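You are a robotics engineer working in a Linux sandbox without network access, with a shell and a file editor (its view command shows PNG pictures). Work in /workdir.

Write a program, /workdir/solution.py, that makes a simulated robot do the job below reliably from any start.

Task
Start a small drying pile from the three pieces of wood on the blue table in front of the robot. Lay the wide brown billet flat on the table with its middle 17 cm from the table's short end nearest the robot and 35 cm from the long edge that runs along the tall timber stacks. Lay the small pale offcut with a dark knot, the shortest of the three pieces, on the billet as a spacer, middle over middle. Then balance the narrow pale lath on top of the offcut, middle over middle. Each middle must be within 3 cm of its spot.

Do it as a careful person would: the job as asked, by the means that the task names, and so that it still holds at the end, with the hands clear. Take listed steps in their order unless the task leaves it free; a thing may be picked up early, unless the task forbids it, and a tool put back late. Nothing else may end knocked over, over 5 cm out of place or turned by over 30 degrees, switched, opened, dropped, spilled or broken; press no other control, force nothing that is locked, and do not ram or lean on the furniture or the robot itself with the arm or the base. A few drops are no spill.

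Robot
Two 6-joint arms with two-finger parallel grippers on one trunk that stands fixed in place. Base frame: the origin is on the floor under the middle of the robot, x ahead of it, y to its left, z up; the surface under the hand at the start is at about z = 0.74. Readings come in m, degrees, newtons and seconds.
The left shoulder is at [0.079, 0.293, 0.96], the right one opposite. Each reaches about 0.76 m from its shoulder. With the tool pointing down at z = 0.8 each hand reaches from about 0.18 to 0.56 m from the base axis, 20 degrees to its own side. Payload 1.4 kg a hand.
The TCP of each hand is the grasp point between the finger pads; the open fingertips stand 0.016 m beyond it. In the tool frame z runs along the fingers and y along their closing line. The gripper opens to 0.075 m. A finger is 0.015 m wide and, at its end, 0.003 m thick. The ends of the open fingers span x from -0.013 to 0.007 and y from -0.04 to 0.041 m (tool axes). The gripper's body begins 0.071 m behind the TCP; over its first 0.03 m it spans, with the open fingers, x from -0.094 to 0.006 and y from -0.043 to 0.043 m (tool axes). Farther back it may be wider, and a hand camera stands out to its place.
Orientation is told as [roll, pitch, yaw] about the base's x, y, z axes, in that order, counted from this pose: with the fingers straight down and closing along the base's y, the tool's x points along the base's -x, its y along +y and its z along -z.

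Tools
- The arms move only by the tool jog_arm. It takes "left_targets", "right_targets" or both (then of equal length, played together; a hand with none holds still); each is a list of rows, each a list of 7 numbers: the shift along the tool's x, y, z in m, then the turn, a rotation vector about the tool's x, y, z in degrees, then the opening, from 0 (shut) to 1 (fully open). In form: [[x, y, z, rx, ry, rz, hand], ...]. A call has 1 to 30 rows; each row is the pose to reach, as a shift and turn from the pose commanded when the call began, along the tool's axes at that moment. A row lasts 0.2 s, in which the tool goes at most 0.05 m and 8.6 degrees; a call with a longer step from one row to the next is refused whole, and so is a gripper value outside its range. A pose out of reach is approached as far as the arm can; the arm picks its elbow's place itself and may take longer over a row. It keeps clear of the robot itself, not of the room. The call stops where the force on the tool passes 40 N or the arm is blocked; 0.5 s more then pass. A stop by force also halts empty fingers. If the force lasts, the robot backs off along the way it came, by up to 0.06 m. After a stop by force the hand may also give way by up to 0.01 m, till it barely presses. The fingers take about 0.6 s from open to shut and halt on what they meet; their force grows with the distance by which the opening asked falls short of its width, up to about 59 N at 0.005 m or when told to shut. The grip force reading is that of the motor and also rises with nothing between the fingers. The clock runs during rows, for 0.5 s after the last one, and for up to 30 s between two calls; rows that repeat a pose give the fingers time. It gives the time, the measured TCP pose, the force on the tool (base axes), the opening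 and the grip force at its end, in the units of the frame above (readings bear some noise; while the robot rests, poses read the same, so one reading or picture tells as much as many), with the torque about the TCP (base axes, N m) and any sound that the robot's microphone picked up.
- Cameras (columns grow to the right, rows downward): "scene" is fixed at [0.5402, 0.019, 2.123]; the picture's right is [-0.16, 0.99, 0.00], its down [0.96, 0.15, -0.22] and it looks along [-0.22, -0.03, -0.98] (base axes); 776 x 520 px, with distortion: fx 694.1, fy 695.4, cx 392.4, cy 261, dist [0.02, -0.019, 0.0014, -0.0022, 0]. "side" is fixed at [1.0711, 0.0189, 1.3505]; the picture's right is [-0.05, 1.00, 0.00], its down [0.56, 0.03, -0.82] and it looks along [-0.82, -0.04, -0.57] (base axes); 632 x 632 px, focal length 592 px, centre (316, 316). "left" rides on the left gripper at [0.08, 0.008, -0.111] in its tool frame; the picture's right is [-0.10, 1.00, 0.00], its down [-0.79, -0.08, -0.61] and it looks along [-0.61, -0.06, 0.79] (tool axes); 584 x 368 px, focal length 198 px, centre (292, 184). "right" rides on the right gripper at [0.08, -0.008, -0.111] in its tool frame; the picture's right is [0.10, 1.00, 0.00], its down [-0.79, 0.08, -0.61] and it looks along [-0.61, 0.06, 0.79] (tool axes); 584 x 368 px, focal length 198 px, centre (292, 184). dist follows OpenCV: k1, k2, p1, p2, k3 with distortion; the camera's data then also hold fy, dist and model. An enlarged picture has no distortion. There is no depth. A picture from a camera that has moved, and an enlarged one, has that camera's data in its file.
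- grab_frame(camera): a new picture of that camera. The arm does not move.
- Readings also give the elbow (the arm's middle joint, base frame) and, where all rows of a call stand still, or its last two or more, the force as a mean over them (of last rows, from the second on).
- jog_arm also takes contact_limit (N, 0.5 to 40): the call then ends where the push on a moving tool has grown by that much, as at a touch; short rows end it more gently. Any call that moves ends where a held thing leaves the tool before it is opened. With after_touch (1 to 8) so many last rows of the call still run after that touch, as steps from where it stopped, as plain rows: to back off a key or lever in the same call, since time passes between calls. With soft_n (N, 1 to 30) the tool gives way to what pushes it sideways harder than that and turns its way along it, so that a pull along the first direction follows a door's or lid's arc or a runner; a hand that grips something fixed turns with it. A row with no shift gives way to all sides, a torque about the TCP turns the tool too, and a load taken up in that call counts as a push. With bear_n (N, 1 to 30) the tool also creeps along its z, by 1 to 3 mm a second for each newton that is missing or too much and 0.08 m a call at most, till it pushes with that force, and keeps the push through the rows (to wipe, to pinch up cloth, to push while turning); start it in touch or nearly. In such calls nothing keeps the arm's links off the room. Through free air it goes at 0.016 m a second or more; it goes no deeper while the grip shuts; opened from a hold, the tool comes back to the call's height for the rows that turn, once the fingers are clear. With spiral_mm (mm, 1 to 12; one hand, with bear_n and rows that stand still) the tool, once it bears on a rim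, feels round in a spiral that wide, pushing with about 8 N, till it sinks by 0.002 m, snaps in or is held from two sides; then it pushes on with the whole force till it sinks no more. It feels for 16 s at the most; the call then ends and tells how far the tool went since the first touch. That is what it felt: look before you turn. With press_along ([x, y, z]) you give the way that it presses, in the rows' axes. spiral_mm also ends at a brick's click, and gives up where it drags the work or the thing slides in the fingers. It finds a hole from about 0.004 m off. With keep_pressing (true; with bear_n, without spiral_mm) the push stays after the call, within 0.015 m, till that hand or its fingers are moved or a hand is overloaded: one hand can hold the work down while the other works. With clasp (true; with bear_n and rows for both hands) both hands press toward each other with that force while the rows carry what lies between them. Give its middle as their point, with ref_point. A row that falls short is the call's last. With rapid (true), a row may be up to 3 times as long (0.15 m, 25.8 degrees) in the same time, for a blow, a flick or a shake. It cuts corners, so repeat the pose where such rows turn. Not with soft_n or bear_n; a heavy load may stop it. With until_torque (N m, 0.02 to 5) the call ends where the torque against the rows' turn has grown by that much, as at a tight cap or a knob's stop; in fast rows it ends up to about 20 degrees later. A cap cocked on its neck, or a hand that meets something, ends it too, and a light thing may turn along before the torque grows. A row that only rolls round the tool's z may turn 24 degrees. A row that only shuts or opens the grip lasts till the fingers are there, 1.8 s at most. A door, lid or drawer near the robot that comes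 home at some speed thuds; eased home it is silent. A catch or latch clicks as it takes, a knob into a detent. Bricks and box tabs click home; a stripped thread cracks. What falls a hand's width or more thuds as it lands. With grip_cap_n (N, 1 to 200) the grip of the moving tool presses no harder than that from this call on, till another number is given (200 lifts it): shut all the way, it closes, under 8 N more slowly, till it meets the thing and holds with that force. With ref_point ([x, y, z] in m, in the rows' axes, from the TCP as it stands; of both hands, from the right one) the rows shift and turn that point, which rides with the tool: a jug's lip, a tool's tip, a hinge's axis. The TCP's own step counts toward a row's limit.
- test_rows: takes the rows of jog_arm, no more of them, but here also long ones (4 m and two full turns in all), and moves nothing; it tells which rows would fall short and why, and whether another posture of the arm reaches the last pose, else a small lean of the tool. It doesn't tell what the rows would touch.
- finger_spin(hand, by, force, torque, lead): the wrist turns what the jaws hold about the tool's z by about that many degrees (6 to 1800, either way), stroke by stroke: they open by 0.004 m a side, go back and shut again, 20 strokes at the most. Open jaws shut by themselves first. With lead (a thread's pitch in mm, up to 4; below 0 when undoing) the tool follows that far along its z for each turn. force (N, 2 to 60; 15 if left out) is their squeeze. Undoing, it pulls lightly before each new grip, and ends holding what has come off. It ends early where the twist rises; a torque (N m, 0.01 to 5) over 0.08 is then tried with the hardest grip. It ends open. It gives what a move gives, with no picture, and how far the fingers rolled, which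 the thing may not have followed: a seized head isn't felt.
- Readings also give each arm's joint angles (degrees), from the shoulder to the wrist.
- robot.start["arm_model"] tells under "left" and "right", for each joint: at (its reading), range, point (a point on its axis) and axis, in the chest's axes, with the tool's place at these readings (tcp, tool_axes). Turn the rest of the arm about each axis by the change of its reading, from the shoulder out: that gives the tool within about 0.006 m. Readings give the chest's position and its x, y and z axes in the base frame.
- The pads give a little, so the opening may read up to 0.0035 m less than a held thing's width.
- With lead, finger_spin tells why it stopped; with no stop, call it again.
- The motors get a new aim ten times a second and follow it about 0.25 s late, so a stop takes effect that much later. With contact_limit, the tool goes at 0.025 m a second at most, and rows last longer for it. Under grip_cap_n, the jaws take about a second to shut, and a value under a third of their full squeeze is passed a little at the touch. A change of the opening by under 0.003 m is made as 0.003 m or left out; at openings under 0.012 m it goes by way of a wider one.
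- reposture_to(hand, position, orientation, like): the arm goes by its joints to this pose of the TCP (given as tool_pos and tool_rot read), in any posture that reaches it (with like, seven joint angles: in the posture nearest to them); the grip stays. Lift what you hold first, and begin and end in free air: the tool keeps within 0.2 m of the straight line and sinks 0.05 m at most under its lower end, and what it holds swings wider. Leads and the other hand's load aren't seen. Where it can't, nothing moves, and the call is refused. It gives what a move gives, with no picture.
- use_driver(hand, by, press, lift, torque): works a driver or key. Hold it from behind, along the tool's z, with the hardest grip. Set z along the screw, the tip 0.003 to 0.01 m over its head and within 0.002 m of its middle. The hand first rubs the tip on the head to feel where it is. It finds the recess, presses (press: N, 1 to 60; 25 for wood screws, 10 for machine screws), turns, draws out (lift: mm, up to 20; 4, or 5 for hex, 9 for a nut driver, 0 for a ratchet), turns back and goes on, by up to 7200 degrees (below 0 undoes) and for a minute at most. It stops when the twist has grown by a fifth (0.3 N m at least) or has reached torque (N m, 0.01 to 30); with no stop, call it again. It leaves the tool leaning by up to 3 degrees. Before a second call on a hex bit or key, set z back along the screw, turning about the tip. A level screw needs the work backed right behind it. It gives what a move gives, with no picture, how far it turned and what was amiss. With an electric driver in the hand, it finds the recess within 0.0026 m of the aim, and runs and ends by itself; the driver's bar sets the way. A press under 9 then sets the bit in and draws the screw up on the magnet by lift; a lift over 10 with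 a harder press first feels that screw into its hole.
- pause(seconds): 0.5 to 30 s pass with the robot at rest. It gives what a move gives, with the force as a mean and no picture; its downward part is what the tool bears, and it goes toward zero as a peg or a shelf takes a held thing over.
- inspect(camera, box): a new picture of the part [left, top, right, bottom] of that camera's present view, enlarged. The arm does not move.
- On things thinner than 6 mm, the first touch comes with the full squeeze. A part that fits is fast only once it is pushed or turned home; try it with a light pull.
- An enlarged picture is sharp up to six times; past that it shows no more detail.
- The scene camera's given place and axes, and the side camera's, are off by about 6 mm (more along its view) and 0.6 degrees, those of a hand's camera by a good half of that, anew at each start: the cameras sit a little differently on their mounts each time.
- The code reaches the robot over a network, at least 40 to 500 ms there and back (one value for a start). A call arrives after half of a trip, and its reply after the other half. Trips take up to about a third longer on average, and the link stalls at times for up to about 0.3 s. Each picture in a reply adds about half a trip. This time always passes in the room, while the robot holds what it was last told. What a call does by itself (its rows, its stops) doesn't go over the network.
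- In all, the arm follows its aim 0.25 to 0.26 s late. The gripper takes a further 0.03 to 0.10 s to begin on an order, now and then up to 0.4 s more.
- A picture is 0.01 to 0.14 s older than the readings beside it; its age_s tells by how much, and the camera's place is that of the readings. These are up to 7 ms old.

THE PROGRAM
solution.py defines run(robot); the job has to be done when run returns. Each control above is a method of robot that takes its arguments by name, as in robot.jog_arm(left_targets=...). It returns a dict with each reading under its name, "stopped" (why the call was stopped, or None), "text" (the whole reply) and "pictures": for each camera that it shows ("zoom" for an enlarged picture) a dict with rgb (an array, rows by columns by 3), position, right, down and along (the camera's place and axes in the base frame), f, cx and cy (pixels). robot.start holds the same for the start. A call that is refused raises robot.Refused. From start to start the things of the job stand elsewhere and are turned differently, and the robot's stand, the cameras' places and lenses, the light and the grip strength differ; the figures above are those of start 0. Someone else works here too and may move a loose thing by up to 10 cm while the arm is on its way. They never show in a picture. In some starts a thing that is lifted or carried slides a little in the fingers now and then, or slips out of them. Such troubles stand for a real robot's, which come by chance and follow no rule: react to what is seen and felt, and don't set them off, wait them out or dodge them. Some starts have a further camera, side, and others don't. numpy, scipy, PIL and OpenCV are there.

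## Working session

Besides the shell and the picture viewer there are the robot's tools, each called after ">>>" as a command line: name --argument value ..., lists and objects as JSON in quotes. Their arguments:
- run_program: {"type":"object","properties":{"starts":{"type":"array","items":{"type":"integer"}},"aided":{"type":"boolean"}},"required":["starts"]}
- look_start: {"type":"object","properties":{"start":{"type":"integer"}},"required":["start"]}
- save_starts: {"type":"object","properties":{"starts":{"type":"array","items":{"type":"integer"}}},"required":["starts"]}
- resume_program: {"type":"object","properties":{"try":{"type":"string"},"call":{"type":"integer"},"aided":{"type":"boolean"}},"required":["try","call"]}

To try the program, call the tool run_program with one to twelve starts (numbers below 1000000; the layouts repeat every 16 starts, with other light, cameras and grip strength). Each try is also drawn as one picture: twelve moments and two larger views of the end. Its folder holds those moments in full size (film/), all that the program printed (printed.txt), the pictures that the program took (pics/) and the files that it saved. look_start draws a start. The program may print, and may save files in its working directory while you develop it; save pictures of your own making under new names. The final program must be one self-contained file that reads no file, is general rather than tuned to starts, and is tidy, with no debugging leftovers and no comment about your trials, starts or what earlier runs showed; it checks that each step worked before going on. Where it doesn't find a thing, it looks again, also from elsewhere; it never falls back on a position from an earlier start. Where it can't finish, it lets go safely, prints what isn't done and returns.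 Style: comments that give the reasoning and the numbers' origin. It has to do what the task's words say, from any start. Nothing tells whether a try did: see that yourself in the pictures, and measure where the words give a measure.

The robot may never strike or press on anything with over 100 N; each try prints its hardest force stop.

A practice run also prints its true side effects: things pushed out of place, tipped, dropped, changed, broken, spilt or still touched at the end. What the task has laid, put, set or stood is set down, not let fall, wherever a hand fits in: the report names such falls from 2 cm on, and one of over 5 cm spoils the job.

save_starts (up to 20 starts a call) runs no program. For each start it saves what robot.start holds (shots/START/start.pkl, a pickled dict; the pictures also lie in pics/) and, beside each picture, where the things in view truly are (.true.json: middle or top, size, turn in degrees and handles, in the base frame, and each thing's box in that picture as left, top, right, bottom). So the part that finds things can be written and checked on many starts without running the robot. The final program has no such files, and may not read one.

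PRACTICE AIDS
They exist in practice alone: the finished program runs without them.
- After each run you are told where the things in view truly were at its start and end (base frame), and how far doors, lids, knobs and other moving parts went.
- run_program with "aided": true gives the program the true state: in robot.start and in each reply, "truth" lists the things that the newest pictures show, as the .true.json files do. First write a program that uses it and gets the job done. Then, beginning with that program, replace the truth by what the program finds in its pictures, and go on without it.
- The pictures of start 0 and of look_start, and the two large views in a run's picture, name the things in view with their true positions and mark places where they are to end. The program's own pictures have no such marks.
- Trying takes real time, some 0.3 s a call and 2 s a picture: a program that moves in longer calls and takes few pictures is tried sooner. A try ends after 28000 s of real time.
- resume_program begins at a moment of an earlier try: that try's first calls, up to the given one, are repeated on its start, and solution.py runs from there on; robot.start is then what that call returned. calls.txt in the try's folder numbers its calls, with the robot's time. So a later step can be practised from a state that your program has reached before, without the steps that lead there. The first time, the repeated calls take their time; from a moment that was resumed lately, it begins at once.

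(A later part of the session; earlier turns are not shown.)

```bash
cd /workdir; wc -l dev/part1.py dev/part2.py; cat dev/build.sh; cat dev/part2.py | head -420
```

```text
  636 dev/part1.py
  739 dev/part2.py
 1375 total
#!/bin/sh
cd /workdir/dev
if [ "$1" = final ]; then cat part1.py part2.py > ../solution.py; else cat part1.py part2.py tail.py > ../solution.py; fi
python3 -m py_compile ../solution.py && wc -l ../solution.py


# ----------------------------------------------------------------- the arms

# From robot.start["arm_model"]: the shoulder's distance from the arm's upright
# axis, the links' lengths, and the point in the tool frame where the last two
# axes meet.  The elbow's reading is 13.8 degrees more than its bend.
SHOULDER_OFFSET, UPPER_ARM, FOREARM, WRIST_LINK = 0.02, 0.264, 0.252, 0.074
WRIST = np.array([-0.044, 0, -0.1665])
ELBOW_OFFSET = 13.8
# At this height the fingertips pass 4 cm over the finished pile, and the hand's
# camera has a piece and its surroundings in view.
HOVER_Z = 0.86
FREE_AIR = np.array([0.36, 0, 0.94])  # well inside both arms' reach and far from everything
# Metres and degrees a row: 80 % of the limit when empty, half of that with a
# load, and 4 cm a second where the hand may touch something.
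BRISK, LADEN, CREEP = (0.04, 7.0), (0.02, 3.5), (0.008, 2.0)


def hand_points(opening):
    """Points all over the hand, in the tool frame."""
    edges = [np.linspace(finger[:4], finger[4:], 8).reshape(-1, 3)
             for finger in fingers(FINGER, opening)]
    return np.vstack([*edges, HAND_BODY, CAMERA_BODY])


class Arm:
    """One arm: its readings, its reach, and how far its hand is from where it is read.

    The readings miss the hand by some millimetres and degrees.  That drift changes
    only slowly from pose to pose, so it is carried along and renewed at each look.
    """

    def __init__(self, robot, side):
        self.robot, self.side, self.outward = robot, side, 1 if side == "left" else -1
        start = robot.start
        self.limits = np.array(start["arm_model"][side]["range"])
        base, shoulder = np.array(start["arm_model"][side]["point"])[:2] + start["chest position"]
        self.base = np.r_[base[:2], shoulder[2]]
        # Beside the table, where the arm hides none of it from above.
        self.rest = frame((0.26, 0.53 * self.outward, 0.93), -30 * self.outward) @ DOWN
        self.turn, self.shift = np.eye(3), np.zeros(3)
        self.grip = 1.0  # the opening asked for
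        self.load, self.in_hand = None, None
        self.note(start)
        picture = start["pictures"][side]
        self.given_mount = inv(self.read) @ camera_pose(picture)
        self.mount = find_mount(picture, self.given_mount, self.opening)

    def note(self, reply):
        roll, pitch, yaw = reply[f"{self.side}_tool_rot"]
        self.read = frame(reply[f"{self.side}_tool_pos"], yaw, pitch, roll) @ DOWN
        self.opening = reply[f"{self.side}_grip_width"]
        self.elbow = np.array(reply[f"{self.side}_elbow"])
        self.push = reply[f"{self.side}_force"][2]

    @property
    def pose(self):
        pose = shifted(self.read, self.shift)
        pose[:3, :3] = self.turn @ pose[:3, :3]
        return pose

    def seen_at(self, pose):
        self.turn = pose[:3, :3] @ self.read[:3, :3].T
        self.shift = pose[:3, 3] - self.read[:3, 3]

    def as_read(self, poses):
        read = shifted(poses, -self.shift)
        read[..., :3, :3] = self.turn.T @ read[..., :3, :3]
        return read

    def holds(self, name):
        """Whether the shut jaws stand as far apart as the piece is wide."""
        return -0.008 < self.opening - SIZES[name][1] < 0.005  # the pads give up to 3.5 mm

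    def screens(self, own_camera):
        """The convex bodies of hand and arm, with a margin for what is not modelled."""
        parts = [*fingers(FINGER, self.opening), HAND_BODY]
        if own_camera:
            return [swollen(apply(self.pose, part), 0.002) for part in parts]
        wrist = apply(self.pose, WRIST)
        motor = wrist + 0.05 * unit((wrist - self.base) * (1, 1, 0))  # it juts out ahead
        joints = [self.base + self.shift, self.elbow + self.shift,
                  wrist - WRIST_LINK * self.pose[:3, 2], motor, wrist + 0.06 * self.pose[:3, 2]]
        return ([swollen(apply(self.pose, part), 0.025) for part in (*parts, CAMERA_BODY)]
                + [swollen(link, 0.055) for link in zip(joints, joints[1:])])

    def slack(self, read):
        """For each pose as read, the degrees left to the nearest joint limit."""
        x, y, z, tcp = np.moveaxis(read[:, :3], -1, 0)
        wrist = tcp + read[:, :3, :3] @ WRIST - self.base
        out = unit(wrist * (1, 1, 0))
        across = np.cross((0, 0, 1), out)
        link = unit(z - np.sum(z * across, 1)[:, None] * across)
        pivot = wrist - WRIST_LINK * link
        ahead, up = np.sum(pivot * out, 1) - SHOULDER_OFFSET, pivot[:, 2]
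        bend = np.arccos(np.clip((ahead ** 2 + up ** 2 - UPPER_ARM ** 2 - FOREARM ** 2)
                                 / (2 * UPPER_ARM * FOREARM), -1, 1))
        shoulder = np.degrees(np.arctan2(ahead, up) - np.arctan2(
            FOREARM * np.sin(bend), UPPER_ARM + FOREARM * np.cos(bend)))
        elbow = np.degrees(bend) + ELBOW_OFFSET
        pitch = 180 - shoulder - elbow - np.degrees(np.arctan2(np.sum(link * out, 1), -link[:, 2]))
        axis = np.cross(link, across)
        roll = np.degrees(np.arctan2(np.sum(y * axis, 1), -np.sum(x * axis, 1)))
        angles, (low, high) = np.c_[shoulder, elbow, pitch, roll], self.limits[[1, 3, 4, 6]].T
        # An elbow bent by 30 degrees leaves 17 mm of reach for corrections.
        return np.minimum(np.minimum(angles - low, high - angles).min(1) - 5, np.degrees(bend) - 30)

    def to_plate(self, tools, shape):
        """For each tool pose, how far the plate is from a shape in the tool frame."""
        outside = abs(apply(self.as_read(tools), shape) - PLATE_MIDDLE) - PLATE_SIZE / 2
        return norm(np.maximum(outside, 0), axis=-1).min(1)

    def ease(self, tools, obstacles, opening):
        """For each tool pose, the least room left, in degrees at the joints and in
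        millimetres round the hand; below zero where the pose will not do."""
        shape = hand_points(opening)
        # The robot keeps its command off the plate, and that lies up to 2 cm from the hand.
        room = np.minimum(self.slack(self.as_read(tools)), 1000 * self.to_plate(tools, shape) - 21)
        for name, pose in obstacles.items():
            outside = abs(apply(inv(pose) @ tools, shape)) - SIZES[name] / 2
            beside = np.where(outside[..., 2] < 0.001, outside[..., :2].max(-1), np.inf)
            room = np.minimum(room, 1000 * beside.min(1) - 6)
        return room

    def send(self, rows, **options):
        reply = self.robot.jog_arm(**{f"{self.side}_targets": rows}, **options)
        self.note(reply)
        return reply

    def jog(self, rows, **options):
        reply = self.send(rows, **options)
        if reply["stopped"]:
            raise Setback(f"the {self.side} arm stopped: {reply['stopped']}")
        if "out of reach" in reply["text"]:
            # Step back toward free air, or the next move would be cut short as well.
            back = 0.01 * unit(apply(inv(self.read), FREE_AIR))
            self.send([[*back.tolist(), 0.0, 0.0, 0.0, self.grip]])
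            raise Setback(f"the {self.side} arm cannot get there")

        self.grip = opening
        self.jog([[0.0] * 6 + [opening]] * 2)

    def follow(self, poses, pace):
        """Go through the poses.  The rows are counted from where the hand is read, so
        they take out whatever the soft joints have left it short of its last command."""
        path = [self.read]
        for goal in self.as_read(np.array(poses)):
            start = path[-1]
            change = change_from(start, goal)
            count = int(max(norm(change[:3]) / pace[0], np.degrees(norm(change[3:])) / pace[1])) + 1
            path += [between(start, goal, (row + 1) / count) for row in range(count)]
        for first in range(1, len(path), 29):  # the 30th row lets the arm catch up
            start = self.read if first == 1 else path[first - 1]
            changes = [change_from(start, pose) for pose in path[first:first + 29]]
            rows = [[*change[:3].tolist(), *np.degrees(change[3:]).tolist(), self.grip]
                    for change in changes]
            self.jog(rows + rows[-1:])

    def settle(self, pose, tolerance, pace=LADEN):
        """Go to a pose in free air, again and again until the joints' friction gives."""
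        for _ in range(5):
            change = change_from(self.pose, pose)
            if norm(change[:3]) < tolerance and np.degrees(norm(change[3:])) < 1.5:
                return
            self.follow([pose], pace)
        if norm(self.pose[:3, 3] - pose[:3, 3]) > 0.01:
            raise Setback(f"the {self.side} hand does not get to its place")

    def lower(self, pose, depth=0.0):
        """Go down to a pose, or so far below it, unless the hand is borne before.

        Each step of 4 mm also takes out the sideways wander of the last one.  The arm
        gives about 1 mm a newton, so a touch shows as steps that do not get on.  The
        joints' friction can swallow four such steps too, but reads under 3 N.
        Returns how far above the pose the hand ends.
        """
        heights = [self.pose[2, 3] - pose[2, 3]]

        def stuck_for(steps):
            return len(heights) > steps and heights[-1 - steps] - heights[-1] < 0.003

        while len(heights) == 1 or heights[-1] > 0.0015 - depth:
            if stuck_for(6) or (stuck_for(2) and self.push > 4):
                # Take the pressure off, or the hand would spring when the jaws move.
                self.follow([raised(self.pose, 0.008)], CREEP)
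                break
            self.follow([raised(pose, max(heights[-1] - 0.004, -depth - 0.001))], CREEP)
            heights.append(self.pose[2, 3] - pose[2, 3])
        return heights[-1]

    def slide(self, shift, axes, push):
        """Shift the command level while pressing down.  The wrist bends under this, so
        the rows are given in the axes that the tool had before."""
        # The push takes a second to build up, and without it the tips only skate.
        shares = np.r_[np.zeros(5), np.linspace(0, 1, min(int(norm(shift) / CREEP[0]) + 2, 24)), 1]
        rows = [[*(share * shift @ axes).tolist(), 0.0, 0.0, 0.0, self.grip] for share in shares]
        self.jog(rows, bear_n=push, press_along=(-axes[2]).tolist())

    def park(self):
        """Go straight up, slowly at first as the fingers are beside wood, then to rest."""
        if self.pose[2, 3] < HOVER_Z - 0.04:
            self.follow([raised(self.pose, 0.035)], CREEP)
        if norm(self.pose[:3, 3] - self.rest[:3, 3]) > 0.04:
            self.grip = 1.0
            self.follow([hovering(self.pose), self.rest], BRISK)


def hovering(tools, share=1.0):
    """The tool poses, that share of the way up to the hovering height."""
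    return shifted(tools, share * np.maximum(HOVER_Z - tools[..., 2:3, 3], 0) * (0, 0, 1))


# ----------------------------------------------------------------- planning

# A piece is carried to the target, or drawn there with shut fingertips on its top.
# The hold is the tool's pose in the piece's frame; the way names it for the tally
# of failures.  Costs only rank moves: 1 is a clear drawback, such as a hand tilted
# by 30 degrees, a piece laid 40 degrees askew, or 5 mm of room for the fingers.
Move = namedtuple("Move", "cost name arm hold target carried way")
CLEARANCE = 0.025  # a long piece that hangs 5 degrees askew still passes over
# Tilting the hand about its closing line keeps the jaws square to the piece.  Tips
# outward lengthen the reach until the camera nears the wood; tips inward lift the
# camera over the plate.
PITCHES = (0, -10, 10, -18, 18, -25, -32)
# Pressing bends a hand that is tilted outward still farther, by up to 20 degrees.
DRAWING_PITCHES = (0, 10, 18, 25)
DRAWING_COST = 2.5  # less sure than any but the most awkward carry


def hold_at(place, yaw, pitch):
    """The tool's pose with its lowest fingertip corner at the height of the place."""
    tool = frame(yaw=yaw, pitch=pitch) @ DOWN
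    return shifted(tool, np.asarray(place) - (0, 0, apply(tool, FINGER)[:, 2].min()))


def by_cost(moves):
    return sorted(moves, key=lambda move: move.cost)


def without(pieces, *names):
    return {name: pose for name, pose in pieces.items() if name not in names}


def room_round(name, pose, others):
    outline = footprint(name, pose)
    return min([gap(outline, footprint(other, others[other])) for other in others], default=1.0)


def turn_between(start, end):
    return (yaw_of(end) - yaw_of(start) + 180) % 360 - 180


def route(name, start, end, others):
    """The poses that carry a piece level from start to end, no higher than need be."""
    turn = turn_between(start, end)
    count = int(max(apart(start, end) / LADEN[0], abs(turn) / LADEN[1]) * 1.2) + 2
    flat = [lying(name, start[:2, 3] + share * (end - start)[:2, 3], yaw_of(start) + share * turn)
            for share in np.linspace(0, 1, count)]
    plate_edge = PLATE_MIDDLE[0] + PLATE_SIZE[0] / 2
    for index, waypoint in enumerate(flat):
        # Swing wide where an end would pass within 6 cm of the plate.
        too_near = plate_edge + 0.06 - footprint(name, waypoint)[:, 0].min()
        waypoint[0, 3] += np.clip(too_near, 0, 0.012 * min(index, count - 1 - index))
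    ground = np.full(count, TABLE_Z)
    for other, pose in others.items():
        # The arm strays from its path by up to 15 mm.
        near = [room_round(name, waypoint, {other: pose}) < 0.018 for waypoint in flat]
        ground[near] = np.maximum(ground[near], top_of(other, pose))
    # Climb 8 mm a step, and be up a step early because the arm trails its command.
    steps_off = np.maximum(abs(np.subtract.outer(range(count), range(count))) - 1, 0)
    heights = (ground - 0.008 * steps_off).max(1) + CLEARANCE
    return np.array([raised(waypoint, height - TABLE_Z) for waypoint, height in zip(flat, heights)])


class Planner:
    """Chooses the next move, given where the pieces lie."""

    def __init__(self, arms, table, spot):
        self.arms, self.table, self.spot = arms, table, spot
        self.failures = Counter()

    def base_of(self, name, pieces):
        """The middle of the surface that a piece belongs on, and the pieces under it."""
        under = list(SIZES)[:list(SIZES).index(name)]
        return (raised(pieces[under[-1]], SIZES[under[-1]][2] / 2) if under else self.spot), under

    def covering(self, name, pieces):
        """The pieces that lie on this one."""
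        return [other for other, pose in without(pieces, name).items()
                if pose[2, 3] > pieces[name][2, 3] + 0.004
                and room_round(name, pieces[name], {other: pose}) < 0]

    def open_steps(self, pieces):
        """The pieces from the first one on that does not lie as it should."""
        for index, name in enumerate(SIZES):
            pose, (base, _) = pieces[name], self.base_of(name, pieces)
            # A piece that was good is not dug out again for a millimetre of noise.
            tolerance = TOLERANCE + 0.006 * bool(self.covering(name, pieces))
            if not (is_level(pose) and apart(pose, base) < tolerance
                    and abs(pose[2, 3] - SIZES[name][2] / 2 - base[2, 3]) < 0.003):
                return list(SIZES)[index:]
        return []

    def on_pile(self, name, pieces):
        """A piece's free places on the pile, with their costs.  Best is the billet
        square across the table, the offcut across it and the lath along it."""
        base, under = self.base_of(name, pieces)
        lengthwise = yaw_of(pieces["billet"]) if under else yaw_of(self.spot) + 90
        best, places = lengthwise + 90 * (name == "offcut"), []
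        for turn in range(-90, 90, 15) if under else range(-40, 41, 5):
            pose = lying(name, base[:2, 3], best + turn, base[2, 3])
            outline, later = footprint(name, pose), without(pieces, name, *under)
            borne = under or self.table.inset(outline).min() > 0
            if borne and room_round(name, pose, later) > 0.02:
                # The open fingers need 6 cm to either side of a later piece's middle.
                cramped = any(gap(outline, apply(other, OUTLINE * (0.035, 0.06, 0))[:, :2]) < 0
                              for other in later.values())
                cost = abs(turn) / 40 + cramped
                places += [(pose, cost), (pose @ frame(yaw=180), cost)]
        return places

    def on_table(self, name, pieces):
        """A piece's free places on the table, the roomier and nearer the cheaper."""
        others, start = without(pieces, name), pieces[name]
        site = {"billet": lying("billet", self.spot[:2, 3], yaw_of(self.spot) + 90)}
        # About a piece's width apart, over the half metre of the table that is in reach.
        middles = grid(np.arange(0.08, 0.5, 0.05), np.arange(0.08, self.table.width, 0.065), 0)
        places = []
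        for place in apply(self.table.pose, middles.reshape(-1, 3)):
            for turn in (0, -45, 45, -90, 90):
                pose = lying(name, place, yaw_of(start) + turn)
                room = room_round(name, pose, others)
                if name != "billet":
                    room = min(room, room_round(name, pose, site))
                # An open finger needs 3 cm beside the wood.
                if (room > 0.03 and apart(pose, start) > 0.03
                        and self.table.inset(footprint(name, pose)).min() > 0.02):
                    places.append((pose, 0.05 / min(room, 0.1) + 2 * apart(pose, start)))
        return places

    def ease(self, arm, tools, others, opening):
        """The room at each tool pose, provided that the way down to it is free."""
        stack = np.concatenate([hovering(tools, share) for share in np.linspace(0, 1, 4)])
        eases = arm.ease(stack, others, opening).reshape(4, -1)
        return np.where(eases.min(0) > 0, eases[:2].min(0), -1)

    def priced(self, move, ease):
        """The move with what tight room, a tilted hand and earlier failures add."""
        return move._replace(cost=move.cost + 10 / (5 + ease) + abs(move.way[-1]) / 30
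                             + 0.5 * self.failures[move.way])

    def carries(self, name, pieces, places, offsets=(0,)):
        """The ways to grip a piece, so many of its lengths from its middle, and lay it
        in one of the places."""
        if not places or self.covering(name, pieces):
            return []
        start, others, moves = pieces[name], without(pieces, name), []
        targets = np.array([pose for pose, _ in places])
        for arm, offset, yaw, pitch in itertools.product(self.arms, offsets, (0, 180), PITCHES):
            # The tips stay 4 mm above the underside, twice the error of a look, so that
            # they touch neither the table nor the piece on which this one is laid.
            hold = hold_at(SIZES[name] * (offset, 0, -0.5) + (0, 0, 0.004), yaw, pitch)
            at_start = self.ease(arm, (start @ hold)[None], others, FULL_OPENING)[0]
            if at_start <= 0:
                continue
            eases = np.minimum(self.ease(arm, targets @ hold, others, FULL_OPENING), at_start)
            way = (name, arm.side, offset, yaw, pitch)
            for (target, cost), ease in zip(places, eases):
                turn = abs(turn_between(start, target))
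                if ease > 0 and turn < 170:  # nearer a half turn it could go either way round
                    cost += 3 * abs(offset) + turn / 300
                    moves.append(self.priced(Move(cost, name, arm, hold, target, True, way), ease))
        return moves

    def relays(self, name, pieces):
        """The ways to lay a piece elsewhere on the table.  One whose middle is out of
        reach is taken nearer an end."""
        return self.carries(name, pieces, self.on_table(name, pieces), (0, -0.2, 0.2, -0.4, 0.4))

    def draws(self, name, pieces):
        """The ways to slide a piece that lies where the open hand cannot get at it."""
        start, others, moves = pieces[name], without(pieces, name), []
        if start[2, 3] > TABLE_Z + SIZES[name][2] or not is_level(start):
            return []
        for heading, distance in itertools.product(range(0, 360, 30), (0.05, 0.08, 0.11, 0.15)):
            along = frame(yaw=heading)[:3, 0]
            # The way has to be free for a quarter more, since a draw is not exact.
            swept = [start @ frame(share * distance * along) for share in np.arange(1, 6) / 4]
            if (min(room_round(name, pose, others) for pose in swept) < 0.01
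                    or self.table.inset(footprint(name, swept[-1])).min() < 0):
                continue
            # Pulled from ahead of its middle and in line with it, a piece trails straight.
            # The tips creep on the wood, so they start well short of the edge ahead.
            lead = 1 / max(abs(along[:2]) / (SIZES[name][:2] * (0.35, 0.2)))
            for arm, pitch in itertools.product(self.arms, DRAWING_PITCHES):
                hold = hold_at(lead * along + (0, 0, SIZES[name][2] / 2), -yaw_of(start), pitch)
                ease = self.ease(arm, np.array([start, swept[-1]]) @ hold, others, 0).min()
                if ease > 0:
                    move = Move(DRAWING_COST + 3 * distance, name, arm, hold, swept[3], False,
                                (name, arm.side, "draw", pitch))
                    moves.append(self.priced(move, ease))
        return moves

    def best_of(self, moves, pieces):
        """The cheapest of the moves whose whole way is in reach and clear of the plate."""
        for move in by_cost(moves):
            arm, start = move.arm, pieces[move.name]
            above = hovering(start @ move.hold)
            tools = np.array([between(arm.rest, above, share) for share in np.linspace(0, 1, 10)])
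            if arm.slack(arm.as_read(tools)).min() < 0:
                continue
            if not move.carried:
                return move
            others = without(pieces, move.name)
            tools = route(move.name, start, move.target, others) @ move.hold
            load = apply(inv(move.hold), CORNERS * SIZES[move.name] / 2)
            if (arm.ease(tools, others, SIZES[move.name][1]).min() > 0
                    and arm.to_plate(tools, load).min() > 0.012):
```

```bash
cd /workdir; sed -n 420,739p dev/part2.py
```

```text
                    and arm.to_plate(tools, load).min() > 0.012):
                return move
        return None

    def onto_pile(self, name, pieces):
        return self.best_of(self.carries(name, pieces, self.on_pile(name, pieces)), pieces)

    def aside(self, name, pieces):
        return self.best_of(self.relays(name, pieces), pieces)

    def preparation(self, name, pieces):
        """The best move of a piece after which it can go onto the pile."""
        by_target = {}
        for move in by_cost(self.draws(name, pieces) + self.relays(name, pieces)):
            by_target.setdefault(move.target.round(4).tobytes(), move)
        options = []
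        for move in list(by_target.values())[:80]:  # keeps the planning to a few seconds
            sequel = self.onto_pile(name, {**pieces, name: move.target})
            if sequel:
                options.append(move._replace(cost=move.cost + sequel.cost))
        return self.best_of(options, pieces)

    def next_move(self, pieces):
        name, *later = self.open_steps(pieces)
        covering = self.covering(name, pieces)
        if covering:
            topmost = max(later + covering, key=lambda other: pieces[other][2, 3])
            return self.aside(topmost, pieces)
        move = self.onto_pile(name, pieces) or self.preparation(name, pieces)
        # Failing that, another piece is in the way: take the one that crowds it most.
        site = lying(name, self.base_of(name, pieces)[0][:2, 3], yaw_of(self.spot) + 90)
        for other in sorted(later, key=lambda other: min(
                room_round(name, pose, {other: pieces[other]}) for pose in (pieces[name], site))):
            move = (move or self.aside(other, pieces)
                    or self.best_of(self.draws(other, pieces), pieces))
        return move


# ------------------------------------------------------------ doing the job

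def spread(shift, turn):
    return np.r_[np.broadcast_to(shift, 3), np.radians(np.broadcast_to(turn, 3))]


# How far off the hand's pose may be (m, degrees) and how far to search for edges:
# before the first look, after a long move, and after a short one.
Doubt = namedtuple("Doubt", "hand reach")
UNSEEN = Doubt(spread(0.01, 2.5), 0.04)
TRAVELLED = Doubt(spread(0.005, 1.2), 0.025)
NUDGED = Doubt(spread(0.003, 0.6), 0.015)
# The same for a piece: a flat one can only slide and turn on its support, and
# one in the jaws can only slide and swing in their plane.
FLAT = spread((0.004, 0.004, 1e-4), (0.01, 0.01, 1.5))
LEANING = spread(0.004, 3.0)
GRIPPED = spread((0.012, 0.001, 0.01), (0.7, 5.0, 0.7))
FEELING_DEPTH = 0.02  # how far below its expected height a surface is still felt for
DRAWING_PUSH = 10  # newtons, several times the weight of the billet
ROUNDS = 16  # three moves do the job; the rest are for making room and for mishaps


class Job:
    def __init__(self, robot):
        self.robot = robot
        self.arms = [Arm(robot, side) for side in ("left", "right")]
        self.table, self.planner, self.pieces = None, None, {}
        self.missed, self.hidden = set(), set()
        self.failed_surveys = 0  # in a row

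    def view(self, camera):
        picture = self.robot.grab_frame(camera=camera)["pictures"][camera]
        pose, screens = camera_pose(picture), [PLATE_MIDDLE + CORNERS * PLATE_SIZE / 2]
        for arm in self.arms:
            if arm.side == camera:
                arm.read = pose @ inv(arm.given_mount)  # fresher than the last move's
                pose = arm.pose @ arm.mount
            screens += arm.screens(arm.side == camera)
        return View(picture, pose, screens)

    def match(self, views, pieces, reach, arm=None, doubt=np.zeros(6)):
        """Fit the pieces, and the hand that took the first view, to the views.

        Returns the hand's pose, the pieces' poses and the pieces absent in each view.
        """
        cameras = [view.pose for view in views]
        load = arm and arm.load

        def model(x):
            hand = arm and arm.pose @ step(x[:6])
            poses = {name: (hand @ arm.in_hand if name == load else pose) @ step(change)
                     for (name, pose), change in zip(pieces.items(), x[6:].reshape(-1, 6))}
            return ([hand @ arm.mount, *cameras[1:]] if arm else cameras), poses

        spreads = [GRIPPED if name == load else FLAT if is_level(pose) else LEANING
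                   for name, pose in pieces.items()]
        x, absent = fit(views, self.table, model, np.concatenate([doubt, *spreads]), reach)
        return arm and arm.pose @ step(x[:6]), model(x)[1], absent

    def look(self, arm, doubt, *concerned):
        """Renew what is known of the hand and the pieces, from its camera and from above.

        Returns the hand's view.
        """
        views = [self.view(arm.side), self.view("scene")]
        reach = TRAVELLED.reach if arm.load else doubt.reach  # a load may have slid
        hand, pieces, (near, above) = self.match(views, self.pieces, reach, arm, doubt.hand)
        # The hand's camera sees the farther pieces too poorly to overrule the one above.
        self.missed = above - self.hidden
        astray = self.missed | (near & {arm.load, *concerned})
        if astray:
            raise Setback(f"not where it should be: {', '.join(sorted(astray))}")
        arm.seen_at(hand)
        self.pieces = pieces
        if arm.load:
            arm.in_hand = inv(hand) @ pieces[arm.load]
        return views[0]

    def confirmed(self, view, pieces):
        """Those of the pieces that lie as the view shows, fitted to it."""
        _, pieces, (absent,) = self.match([view], pieces, 0.015)
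        return without(pieces, *absent)

    @property
    def missing(self):
        return [name for name in SIZES if name not in self.pieces]

    def admit(self, view, found):
        """Add those missing pieces among the found ones whose outlines the view shows."""
        self.pieces = {**self.confirmed(view, {**found, **self.pieces}), **self.pieces}

    def look_across(self, arm):
        """Look over the table with a hand's camera, from the long edge on its side.

        Facing across from 11 cm inside, the wide picture takes in all the wood and
        reaches in under the plate.  Face along that edge instead if it is still to be
        found, or for a different view after a fruitless survey.
        """
        along = self.failed_surveys % 2 or not self.table.shows(arm.side)
        inside, yaw = (0, 0) if along else (0.11, -90 * arm.outward)
        across = inside if arm.side == "right" else self.table.width - inside
        y = apply(self.table.pose, np.array([FROM_NEAR_END, across, 0]))[1]
        arm.follow([frame(FREE_AIR + (0, y, 0), yaw) @ DOWN], BRISK)
        view = self.look(arm, UNSEEN)
        arm.park()
        return view

    def survey(self):
        """Find the table and all pieces, with both arms out of the way."""
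        for arm in self.arms:
            arm.park()
        views = [self.view("scene")]
        self.table = self.table or Table(views[0])
        # What is still where it was left is known even if mostly covered.
        self.pieces = self.confirmed(views[0], self.pieces)
        # A piece that was missed from above and yet has not moved was only hidden by an
        # arm, as it would be again; leave it to the hand's camera for one round.
        self.missed, self.hidden = set(), self.missed & set(self.pieces)
        if self.missing:
            self.admit(views[0], find_by_colour(views[0], self.table))
        # The hands look too if a piece is missing, and once at the outset: that gives
        # their drift, and the table's near end if the plate hides it from above.
        for arm in self.arms:
            if self.missing or not self.planner:
                views.append(self.look_across(arm))
                self.table.complete(views[-1], self.pieces, "near", arm.side)
            if self.missing:
                self.admit(views[-1], find_by_shape(views[-1], self.table, self.pieces))
        missing, found, self.pieces = self.missing, self.pieces, {}
        if missing:
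            raise Setback("cannot find the " + " and the ".join(missing))
        for name in sorted(found, key=lambda name: found[name][2, 3]):
            self.lay(name, found[name])
        self.planner = self.planner or Planner(self.arms, self.table, self.table.spot(views))

    def lay(self, name, pose):
        """Note a piece as lying there, on whatever is under it."""
        self.pieces[name] = resting(name, pose[:2, 3], yaw_of(pose), without(self.pieces, name))

    def approach(self, move, grip):
        """Bring the fingertips to 2 cm over the piece, looking on the way."""
        arm, name = move.arm, move.name
        arm.grip = grip
        arm.follow([hovering(self.pieces[name] @ move.hold)], BRISK)
        self.look(arm, Doubt(TRAVELLED.hand, UNSEEN.reach), name)
        low = SIZES[name][2] / 2 + 0.02 - apply(move.hold, FINGER)[:, 2].min()
        arm.follow([raised(self.pieces[name] @ move.hold, low)], LADEN)
        self.look(arm, NUDGED, name)

    def pick(self, move):
        arm, name = move.arm, move.name
        self.approach(move, 1.0)
        for _ in range(3):
            # A fingertip that lands on the wood stops the hand at least 14 mm too high.
            if arm.lower(self.pieces[name] @ move.hold) < 0.007:
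                break
            arm.follow([raised(arm.pose, 0.025)], CREEP)
            self.look(arm, NUDGED, name)
        else:
            raise Setback(f"the fingers do not get round the {name}")
        self.look(arm, NUDGED, name)
        arm.set_grip(0.0)
        if not arm.holds(name):
            raise Setback(f"the jaws shut to {arm.opening:.3f} m, which is not the {name}")
        # The jaws square and centre the piece; along their plane it stays as it lay.
        offset = change_from(arm.pose @ inv(move.hold), self.pieces[name]) * (1, 0, 1, 0, 1, 0)
        arm.load, arm.in_hand = name, inv(move.hold) @ step(offset)

    def check_load(self, arm, doubt, *concerned):
        if not arm.holds(arm.load):
            raise Setback(f"the {arm.load} has slipped out of the fingers")
        self.look(arm, doubt, *concerned)

    def way_to(self, arm, target):
        """The load's poses from where it is to just above the target."""
        return route(arm.load, arm.pose @ arm.in_hand, target, without(self.pieces, arm.load))

    def release(self, arm):
        self.lay(arm.load, arm.pose @ arm.in_hand)
        arm.load = None
        arm.set_grip(1.0)

    def carry(self, move):
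        arm, name = move.arm, move.name
        origin = self.pieces[name]
        # The target goes with the piece under it, which each look measures anew.
        base, under = self.planner.base_of(name, self.pieces)
        piled = apart(base, move.target) < 0.001

        def target():
            now, _ = self.planner.base_of(name, self.pieces)
            return shifted(move.target, piled * (now - base)[:3, 3])

        self.pick(move)
        try:
            arm.settle(raised(arm.pose, CLEARANCE), 0.008, CREEP)
            self.check_load(arm, NUDGED)
            # A look every 5 s keeps the load level even if it slides in the fingers.
            poses = self.way_to(arm, target())
            for leg in np.array_split(poses, len(poses) // 25 + 1):
                arm.follow(leg @ inv(arm.in_hand), LADEN)
                self.check_load(arm, TRAVELLED)
            # Take a last look from half a piece's thickness above, then feel for the rest.
            arm.lower(raised(target(), 0.012) @ inv(arm.in_hand))
            self.check_load(arm, NUDGED, *under)
            if abs(arm.lower(target() @ inv(arm.in_hand), FEELING_DEPTH)) > 0.012:
                raise Setback(f"the {name} comes to rest at the wrong height")
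        except Exception:
            self.put_back(arm, origin)
            raise
        self.release(arm)

    def put_back(self, arm, origin):
        """If the load is still in the hand, set it down where it came from."""
        if arm.holds(arm.load):
            # Go a piece's thickness higher, since one may be lying where it is not expected.
            arm.follow(raised(self.way_to(arm, origin), 0.02) @ inv(arm.in_hand), LADEN)
            arm.lower(origin @ inv(arm.in_hand), FEELING_DEPTH)
            self.release(arm)

    def draw(self, move):
        """Slide a piece with the shut fingertips, whose rubber grips better than the paint."""
        arm, name = move.arm, move.name
        shift = (move.target - self.pieces[name])[:3, 3]
        self.approach(move, 0.0)
        if abs(arm.lower(self.pieces[name] @ move.hold, FEELING_DEPTH)) > 0.01:
            raise Setback(f"the fingertips do not meet the {name}")
        start, heading, commanded = arm.pose, unit(shift), 0.0
        for _ in range(4):
            # The fingertips trail the command by centimetres, so go on for the rest.
            rest = norm(shift) - (arm.pose - start)[:3, 3] @ heading
            if arm.pose[2, 3] < start[2, 3] - 0.01:
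                raise Setback(f"the fingertips have slid off the {name}")
            if rest < 0.01:
                break
            arm.slide(rest * heading, start[:3, :3], DRAWING_PUSH)
            commanded += rest
        # Unbend the wrist before lifting, or the fingers would flick over the wood.
        lag = commanded - (arm.pose - start)[:3, 3] @ heading
        arm.slide(-lag * heading, start[:3, :3], 0.4 * DRAWING_PUSH)
        self.pieces[name] = shifted(self.pieces[name], shift)

    def let_go(self):
        """Open any hand that is still shut on something."""
        for arm in self.arms:
            if arm.load and arm.holds(arm.load):
                arm.lower(arm.pose, HOVER_Z - TABLE_Z)
            if arm.grip < 1 and (arm.load or arm.opening > 0.01):
                arm.set_grip(1.0)
            arm.load = None

    def run(self):
        """Work until the pile stands; return what is left undone."""
        undone = list(SIZES)
        for rounds_left in range(ROUNDS, -1, -1):
            move = None
            try:
                self.let_go()
                self.survey()
                self.failed_surveys = 0
                undone = self.planner.open_steps(self.pieces)
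                if not undone or not rounds_left:
                    break
                move = self.planner.next_move(self.pieces)
                if not move:
                    print(f"There is no way to get the {undone[0]} to its place.")
                    break
                (self.carry if move.carried else self.draw)(move)
            except Exception as trouble:  # a refused call or a failed fit is a setback too
                print(f"Setback: {trouble}.")
                if move:
                    self.planner.failures[move.way] += 1
                else:
                    self.failed_surveys += 1
                if self.failed_surveys == 4:  # each hand has looked twice from both its places
                    break
        return undone


def run(robot):
    undone = Job(robot).run()
    print(f"Not done: laying the {', the '.join(undone)}." if undone else "The pile stands.")
```

```bash
cd /workdir; sed -n 1,330p dev/part1.py
```

```text
"""Start a drying pile: billet on the table, offcut across it, lath on top.

The program goes round one loop: park the arms, survey the table from above,
and do the first step of the job that does not hold yet.  A piece that was
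moved, slipped or came to lie badly is thus simply taken up again.

All poses are 4 x 4 matrices in the base frame as the scene camera sees it.
A piece's x runs along its length and its z up through its thickness.
"""
import itertools
from collections import Counter, namedtuple

import cv2
import numpy as np
from numpy.linalg import inv, norm
from scipy.ndimage import correlate1d, map_coordinates
from scipy.optimize import linprog
from scipy.signal import fftconvolve
from scipy.spatial import ConvexHull
from scipy.spatial.transform import Rotation

# ------------------------------------------------------------------ the job

# From the bottom of the pile up: each piece's measured length, width and thickness.
# The sawn sides are wavy, so the width is a mean.
SIZES = {"billet": np.array([0.440, 0.065, 0.018]),
         "offcut": np.array([0.130, 0.048, 0.023]),
         "lath": np.array([0.344, 0.040, 0.022])}
# The table's height and the pile's spot on it, as the task gives them.
TABLE_Z = 0.74
FROM_NEAR_END, FROM_STACK_EDGE = 0.17, 0.35
# Half of the 3 cm allowed: the rest covers the error of measuring, and the lath
# needs its middle well within the 2.3 cm half-width of the offcut under it.
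TOLERANCE = 0.015

# ---------------------------------------------------------------- the robot

DOWN = np.diag([-1.0, 1.0, -1.0, 1.0])  # the tool at roll = pitch = yaw = 0
FULL_OPENING = 0.075
# The plate that carries the arms overhangs the table's near end.
PLATE_MIDDLE, PLATE_SIZE = np.array([0.02, 0, 0.825]), np.array([0.28, 0.88, 0.05])
# Tool frame, y counted outward from a finger's pad.  The finger is a wedge from
# its 3 mm tip back to the slide; the outline is what the hand camera sees of it.
FINGER = np.array([[0.007, 0, 0.016], [-0.008, 0, 0.016], [0.007, 0.003, 0.016],
                   [-0.008, 0.003, 0.016], [0.007, 0, -0.071], [-0.08, 0, -0.071],
                   [0.007, 0.028, -0.06], [-0.08, 0.028, -0.071]])
FINGER_OUTLINE = np.array([[-0.021, 0, -0.0055], [-0.006, 0, 0.0125], [0.005, 0, 0.0125],
                           [0.005, 0.003, 0.0125], [0.005, 0.009, -0.0155]])
HAND_BODY = np.array(list(itertools.product((-0.094, 0.007), (-0.06, 0, 0.06), (-0.068, -0.11))))
CAMERA_BODY = np.array(list(itertools.product((0.06, 0.1), (-0.025, 0.025), (-0.093, -0.13))))


class Setback(Exception):
    """A step did not go as planned; the table has to be surveyed again."""


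# ----------------------------------------------------------------- geometry

CORNERS = np.array(list(itertools.product((-1.0, 1.0), repeat=3)))
OUTLINE = np.array([[1.0, 1, 0], [-1, 1, 0], [-1, -1, 0], [1, -1, 0]])


def frame(position=(0, 0, 0), yaw=0.0, pitch=0.0, roll=0.0):
    pose = np.eye(4)
    pose[:3, :3] = Rotation.from_euler("xyz", [roll, pitch, yaw], degrees=True).as_matrix()
    pose[:3, 3] = position
    return pose


def step(change):
    """The pose given by a shift and a rotation vector (radians)."""
    pose = np.eye(4)
    pose[:3, :3] = cv2.Rodrigues(np.asarray(change[3:], float))[0]
    pose[:3, 3] = change[:3]
    return pose


def change_from(start, end):
    """Shift and rotation vector (radians) from start to end, in start's axes."""
    relative = inv(start) @ end
    return np.r_[relative[:3, 3], Rotation.from_matrix(relative[:3, :3]).as_rotvec()]


def between(start, end, share):
    return start @ step(share * change_from(start, end))


def shifted(pose, shift):
    moved = pose.copy()
    moved[..., :3, 3] += shift
    return moved


def raised(pose, height):
    return shifted(pose, (0, 0, height))


def apply(pose, points):
    """The points, given in a pose's frame; for a stack of poses, one set each."""
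    if pose.ndim == 2:
        return points @ pose[:3, :3].T + pose[:3, 3]
    return points @ pose[:, :3, :3].transpose(0, 2, 1) + pose[:, None, :3, 3]


def unit(vectors):
    return vectors / norm(vectors, axis=-1, keepdims=True)


def yaw_of(pose):
    return np.degrees(np.arctan2(pose[1, 0], pose[0, 0]))


def apart(a, b):
    """Distance between two poses as seen from above."""
    return norm(a[:2, 3] - b[:2, 3])


def is_level(pose):
    return pose[2, 2] > np.cos(np.radians(1.0))


def lying(name, place, yaw, on=TABLE_Z):
    """The pose of a piece that lies flat on a surface of the given height."""
    return frame((place[0], place[1], on + SIZES[name][2] / 2), yaw)


def corners(name, pose):
    return apply(pose, CORNERS * SIZES[name] / 2)


def top_of(name, pose):
    return corners(name, pose)[:, 2].max()


def footprint(name, pose, grow=0.0):
    return apply(pose, OUTLINE * (SIZES[name] / 2 + grow))[:, :2]


def gap(a, b):
    """The widest lane between two footprints; below zero where they overlap."""
    axes = unit(np.array([a[1] - a[0], a[2] - a[1], b[1] - b[0], b[2] - b[1]])).T
    a, b = a @ axes, b @ axes
    return np.maximum(a.min(0) - b.max(0), b.min(0) - a.max(0)).max()


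def overlap(a, b):
    """The corners of the area that two footprints share."""
    area, shared = cv2.intersectConvexConvex(a.astype(np.float32), b.astype(np.float32))
    return shared.reshape(-1, 2).astype(float) if area > 0 else np.empty((0, 2))


def swollen(points, margin):
    return (np.reshape(points, (-1, 1, 3)) + margin * CORNERS).reshape(-1, 3)


def solid(points):
    """The faces of the convex body round the points, for use with blocks()."""
    return np.unique(ConvexHull(points).equations.round(6), axis=0)


def bodies_of(pieces):
    """The pieces as solids, with 4 mm round them for the error of their poses."""
    return [solid(swollen(corners(name, pose), 0.004)) for name, pose in pieces.items()]


def blocks(body, eye, points):
    """For each point, whether the convex body lies between it and the eye."""
    slope = (points - eye) @ body[:, :3].T
    slope[slope == 0] = 1e-12
    crossing = -(body[:, :3] @ eye + body[:, 3]) / slope
    enter = np.where(slope < 0, crossing, 0).max(-1, initial=0)
    leave = np.where(slope > 0, crossing, 1).min(-1, initial=1)
    return enter < leave


def fingers(shape, opening):
    """A finger's points for both fingers, at that opening."""
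    return [(shape + (0, opening / 2, 0)) * (1, side, 1) for side in (1, -1)]


# ----------------------------------------------------------------- pictures

WOOD = 1.65  # View.wood above this is wood


class View:
    """A picture with its camera, the bodies that hide things in it, and its colours."""

    def __init__(self, picture, pose, screens=()):
        self.picture, self.pose = picture, pose
        # Kept in the camera's frame: a hand's fingers go with its camera's pose.
        self.screens = [solid(apply(inv(pose), points)) for points in screens]
        self.rgb = cv2.GaussianBlur(picture["rgb"].astype(np.float32), (0, 0), 0.6)
        red, blue = np.log(self.rgb[..., 0] + 8), np.log(self.rgb[..., 2] + 8)
        # Red over blue is the same in light and shade: near -0.9 on the table,
        # 0 on the lath, 0.2 on the offcut and 0.45 on the billet.
        self.warmth = red - blue
        # Some brightness added parts wood (about 2) from the table's dark
        # chipped rim (1.2) as well as from its paint (0.6).
        self.wood = self.warmth + 0.35 * red
        self.pale = blue - 2 * self.warmth

    @property
    def eye(self):
        return self.pose[:3, 3]

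    def pixels(self, points):
        """Columns and rows of the points; far outside for those not ahead."""
        local = apply(inv(self.pose), points)
        depth = np.maximum(local[..., 2], 1e-6)
        x, y = local[..., 0] / depth, local[..., 1] / depth
        # The lens polynomial folds back far outside the picture, so cap its radius.
        r2 = np.minimum(x * x + y * y, 1.0)
        k1, k2, p1, p2, k3 = self.picture.get("dist", np.zeros(5))
        gain = 1 + r2 * (k1 + r2 * (k2 + r2 * k3))
        xc, yc = np.clip(x, -1, 1), np.clip(y, -1, 1)
        x, y = (x * gain + 2 * p1 * xc * yc + p2 * (r2 + 2 * xc * xc),
                y * gain + 2 * p2 * xc * yc + p1 * (r2 + 2 * yc * yc))
        lens = self.picture
        return np.stack([lens["f"] * x + lens["cx"] - 0.5,
                         lens.get("fy", lens["f"]) * y + lens["cy"] - 0.5], -1)

    def read(self, image, points):
        columns, rows = np.moveaxis(self.pixels(points), -1, 0)
        return map_coordinates(image, [rows, columns], order=1, mode="nearest")

    def sees(self, points, bodies=()):
        pixels = self.pixels(points)
        seen = ((pixels > 1) & (pixels < np.array(self.pale.shape[::-1]) - 2)).all(-1)
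        for body in self.screens:
            seen[seen] = ~blocks(body, np.zeros(3), apply(inv(self.pose), points[seen]))
        for body in bodies:
            seen[seen] = ~blocks(body, self.eye, points[seen])
        return seen

    def at_height(self, points, height):
        """Where the lines of sight through the points meet that height."""
        rays = points - self.eye
        return self.eye + rays * (height - self.eye[2]) / np.minimum(rays[..., 2:], -1e-6)


def camera_pose(picture):
    pose = np.eye(4)
    axes = np.transpose([picture["right"], picture["down"], picture["along"]])
    pose[:3, :3] = Rotation.from_matrix(axes).as_matrix()
    pose[:3, 3] = picture["position"]
    return pose


def grid(xs, ys, height):
    x, y = np.meshgrid(xs, ys, indexing="ij")
    return np.stack([x, y, np.full_like(x, height)], -1)


def find_mount(picture, mount, opening):
    """Correct a hand camera's place on its hand by where it sees the fingers.

    The given place is some 3 mm off, and the billet leaves the open jaws only
    5 mm a side.  The shift that puts the outline on the sharpest edges wins.
    """
    view = View(picture, mount)
    colour = np.log(view.rgb + 20)
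    points, across = [], []
    for outline in fingers(FINGER_OUTLINE, opening):
        for a, b in zip(outline, outline[1:]):
            count = max(2, int(norm(b - a) / 0.0015))
            line = a + np.outer((np.arange(count) + 0.5) / count, b - a)
            points.append(line)
            across.append(0.0007 * unit(np.cross(line - view.eye, b - a)))
    points, across = np.vstack(points), np.vstack(across)
    best = np.zeros(3)
    for spacing, count in ((0.001, 8), (0.00025, 4)):  # a rough search, then a fine one
        steps = spacing * np.arange(-count, count + 1)
        shifts = best + np.array(list(itertools.product(steps, repeat=3)))
        moved = points - shifts[:, None]
        contrast = norm([view.read(channel, moved + across) - view.read(channel, moved - across)
                         for channel in np.moveaxis(colour, -1, 0)], axis=0)
        best = shifts[np.sqrt(contrast).sum(1).argmax()]
    return shifted(mount, best)


# ------------------------------------------------- finding table and pieces

Rim = namedtuple("Rim", "contrast distance")


class Paint:
    """A view laid out on the table's plane: where it shows blue paint, and how bright it is."""

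    SPACING, CORNER = 0.002, np.array([0, -0.9, TABLE_Z])

    def __init__(self, view, bodies=()):
        points = self.CORNER + self.SPACING * grid(np.arange(500.0), np.arange(900.0), 0)
        seen, warmth = view.sees(points, bodies), view.read(view.warmth, points)
        lit = view.read(view.rgb[..., 2], points) > 55  # black has no hue
        blue = seen & lit & (warmth < -0.5)
        if blue.sum() * self.SPACING ** 2 < 0.03:  # square metres
            raise Setback("cannot find the table")
        # Under a blue cast shaded greys turn bluish too, but the paint stays well ahead.
        blue &= warmth < np.median(warmth[blue]) + 0.4
        self.middle = np.median(points[blue], axis=0)
        # Wood may be lying on the paint or not, so it does not count either way.
        paint = np.where(seen & (view.read(view.wood, points) < WOOD), blue, np.nan)
        brightness = np.where(seen, np.log(view.read(view.rgb.mean(-1), points) + 8), np.nan)
        self.maps = np.dstack([paint, brightness]).astype(np.float32)

    def edge(self, pose):
        """The contrast and distance of the table's edge ahead of a pose on the paint."""
        # Strips 5 mm apart, read in millimetres; those with 3 cm of paint are on the table.
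        strips = apply(pose, grid(np.arange(0, 0.65, 0.001), np.arange(-0.45, 0.45, 0.005), 0))
        cells = ((strips - self.CORNER) / self.SPACING).astype(np.float32)
        sample = cv2.remap(self.maps, cells[..., 1], cells[..., 0], cv2.INTER_LINEAR,
                           borderValue=(np.nan, np.nan))
        paint, brightness = np.moveaxis(sample[:, np.nansum(sample[..., 0], 0) > 30], -1, 0)
        # The paint is chipped off a dark rim.  Within 15 mm of where it has dwindled to
        # a tenth, the table ends at the straight line where the lighter floor begins.
        ended = np.nansum(paint, 1) < 0.1 * np.isfinite(paint).sum(1)
        rim = min(np.argmax(ended | np.isnan(brightness).all(1)), 600)
        rise = np.fmax(brightness[rim + 6:rim + 19] - brightness[rim:rim + 13], 0)
        # A camera's error can shift the plate by 3 cm in its picture, so an edge that
        # close to a hidden place may be the plate's own.
        contrast = rise[:, np.isfinite(brightness[rim + 35])].sum(1)
        return Rim(contrast.max(), 0.001 * (rim + 3 + contrast.argmax()))


class Table:
    """The table top, by its near end and its right and left edges."""

    HEADINGS = {"near": 180, "right": -90, "left": 90}
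    CLEAR = 10  # contrast; a clean edge gives about 2 for each centimetre of its length
```

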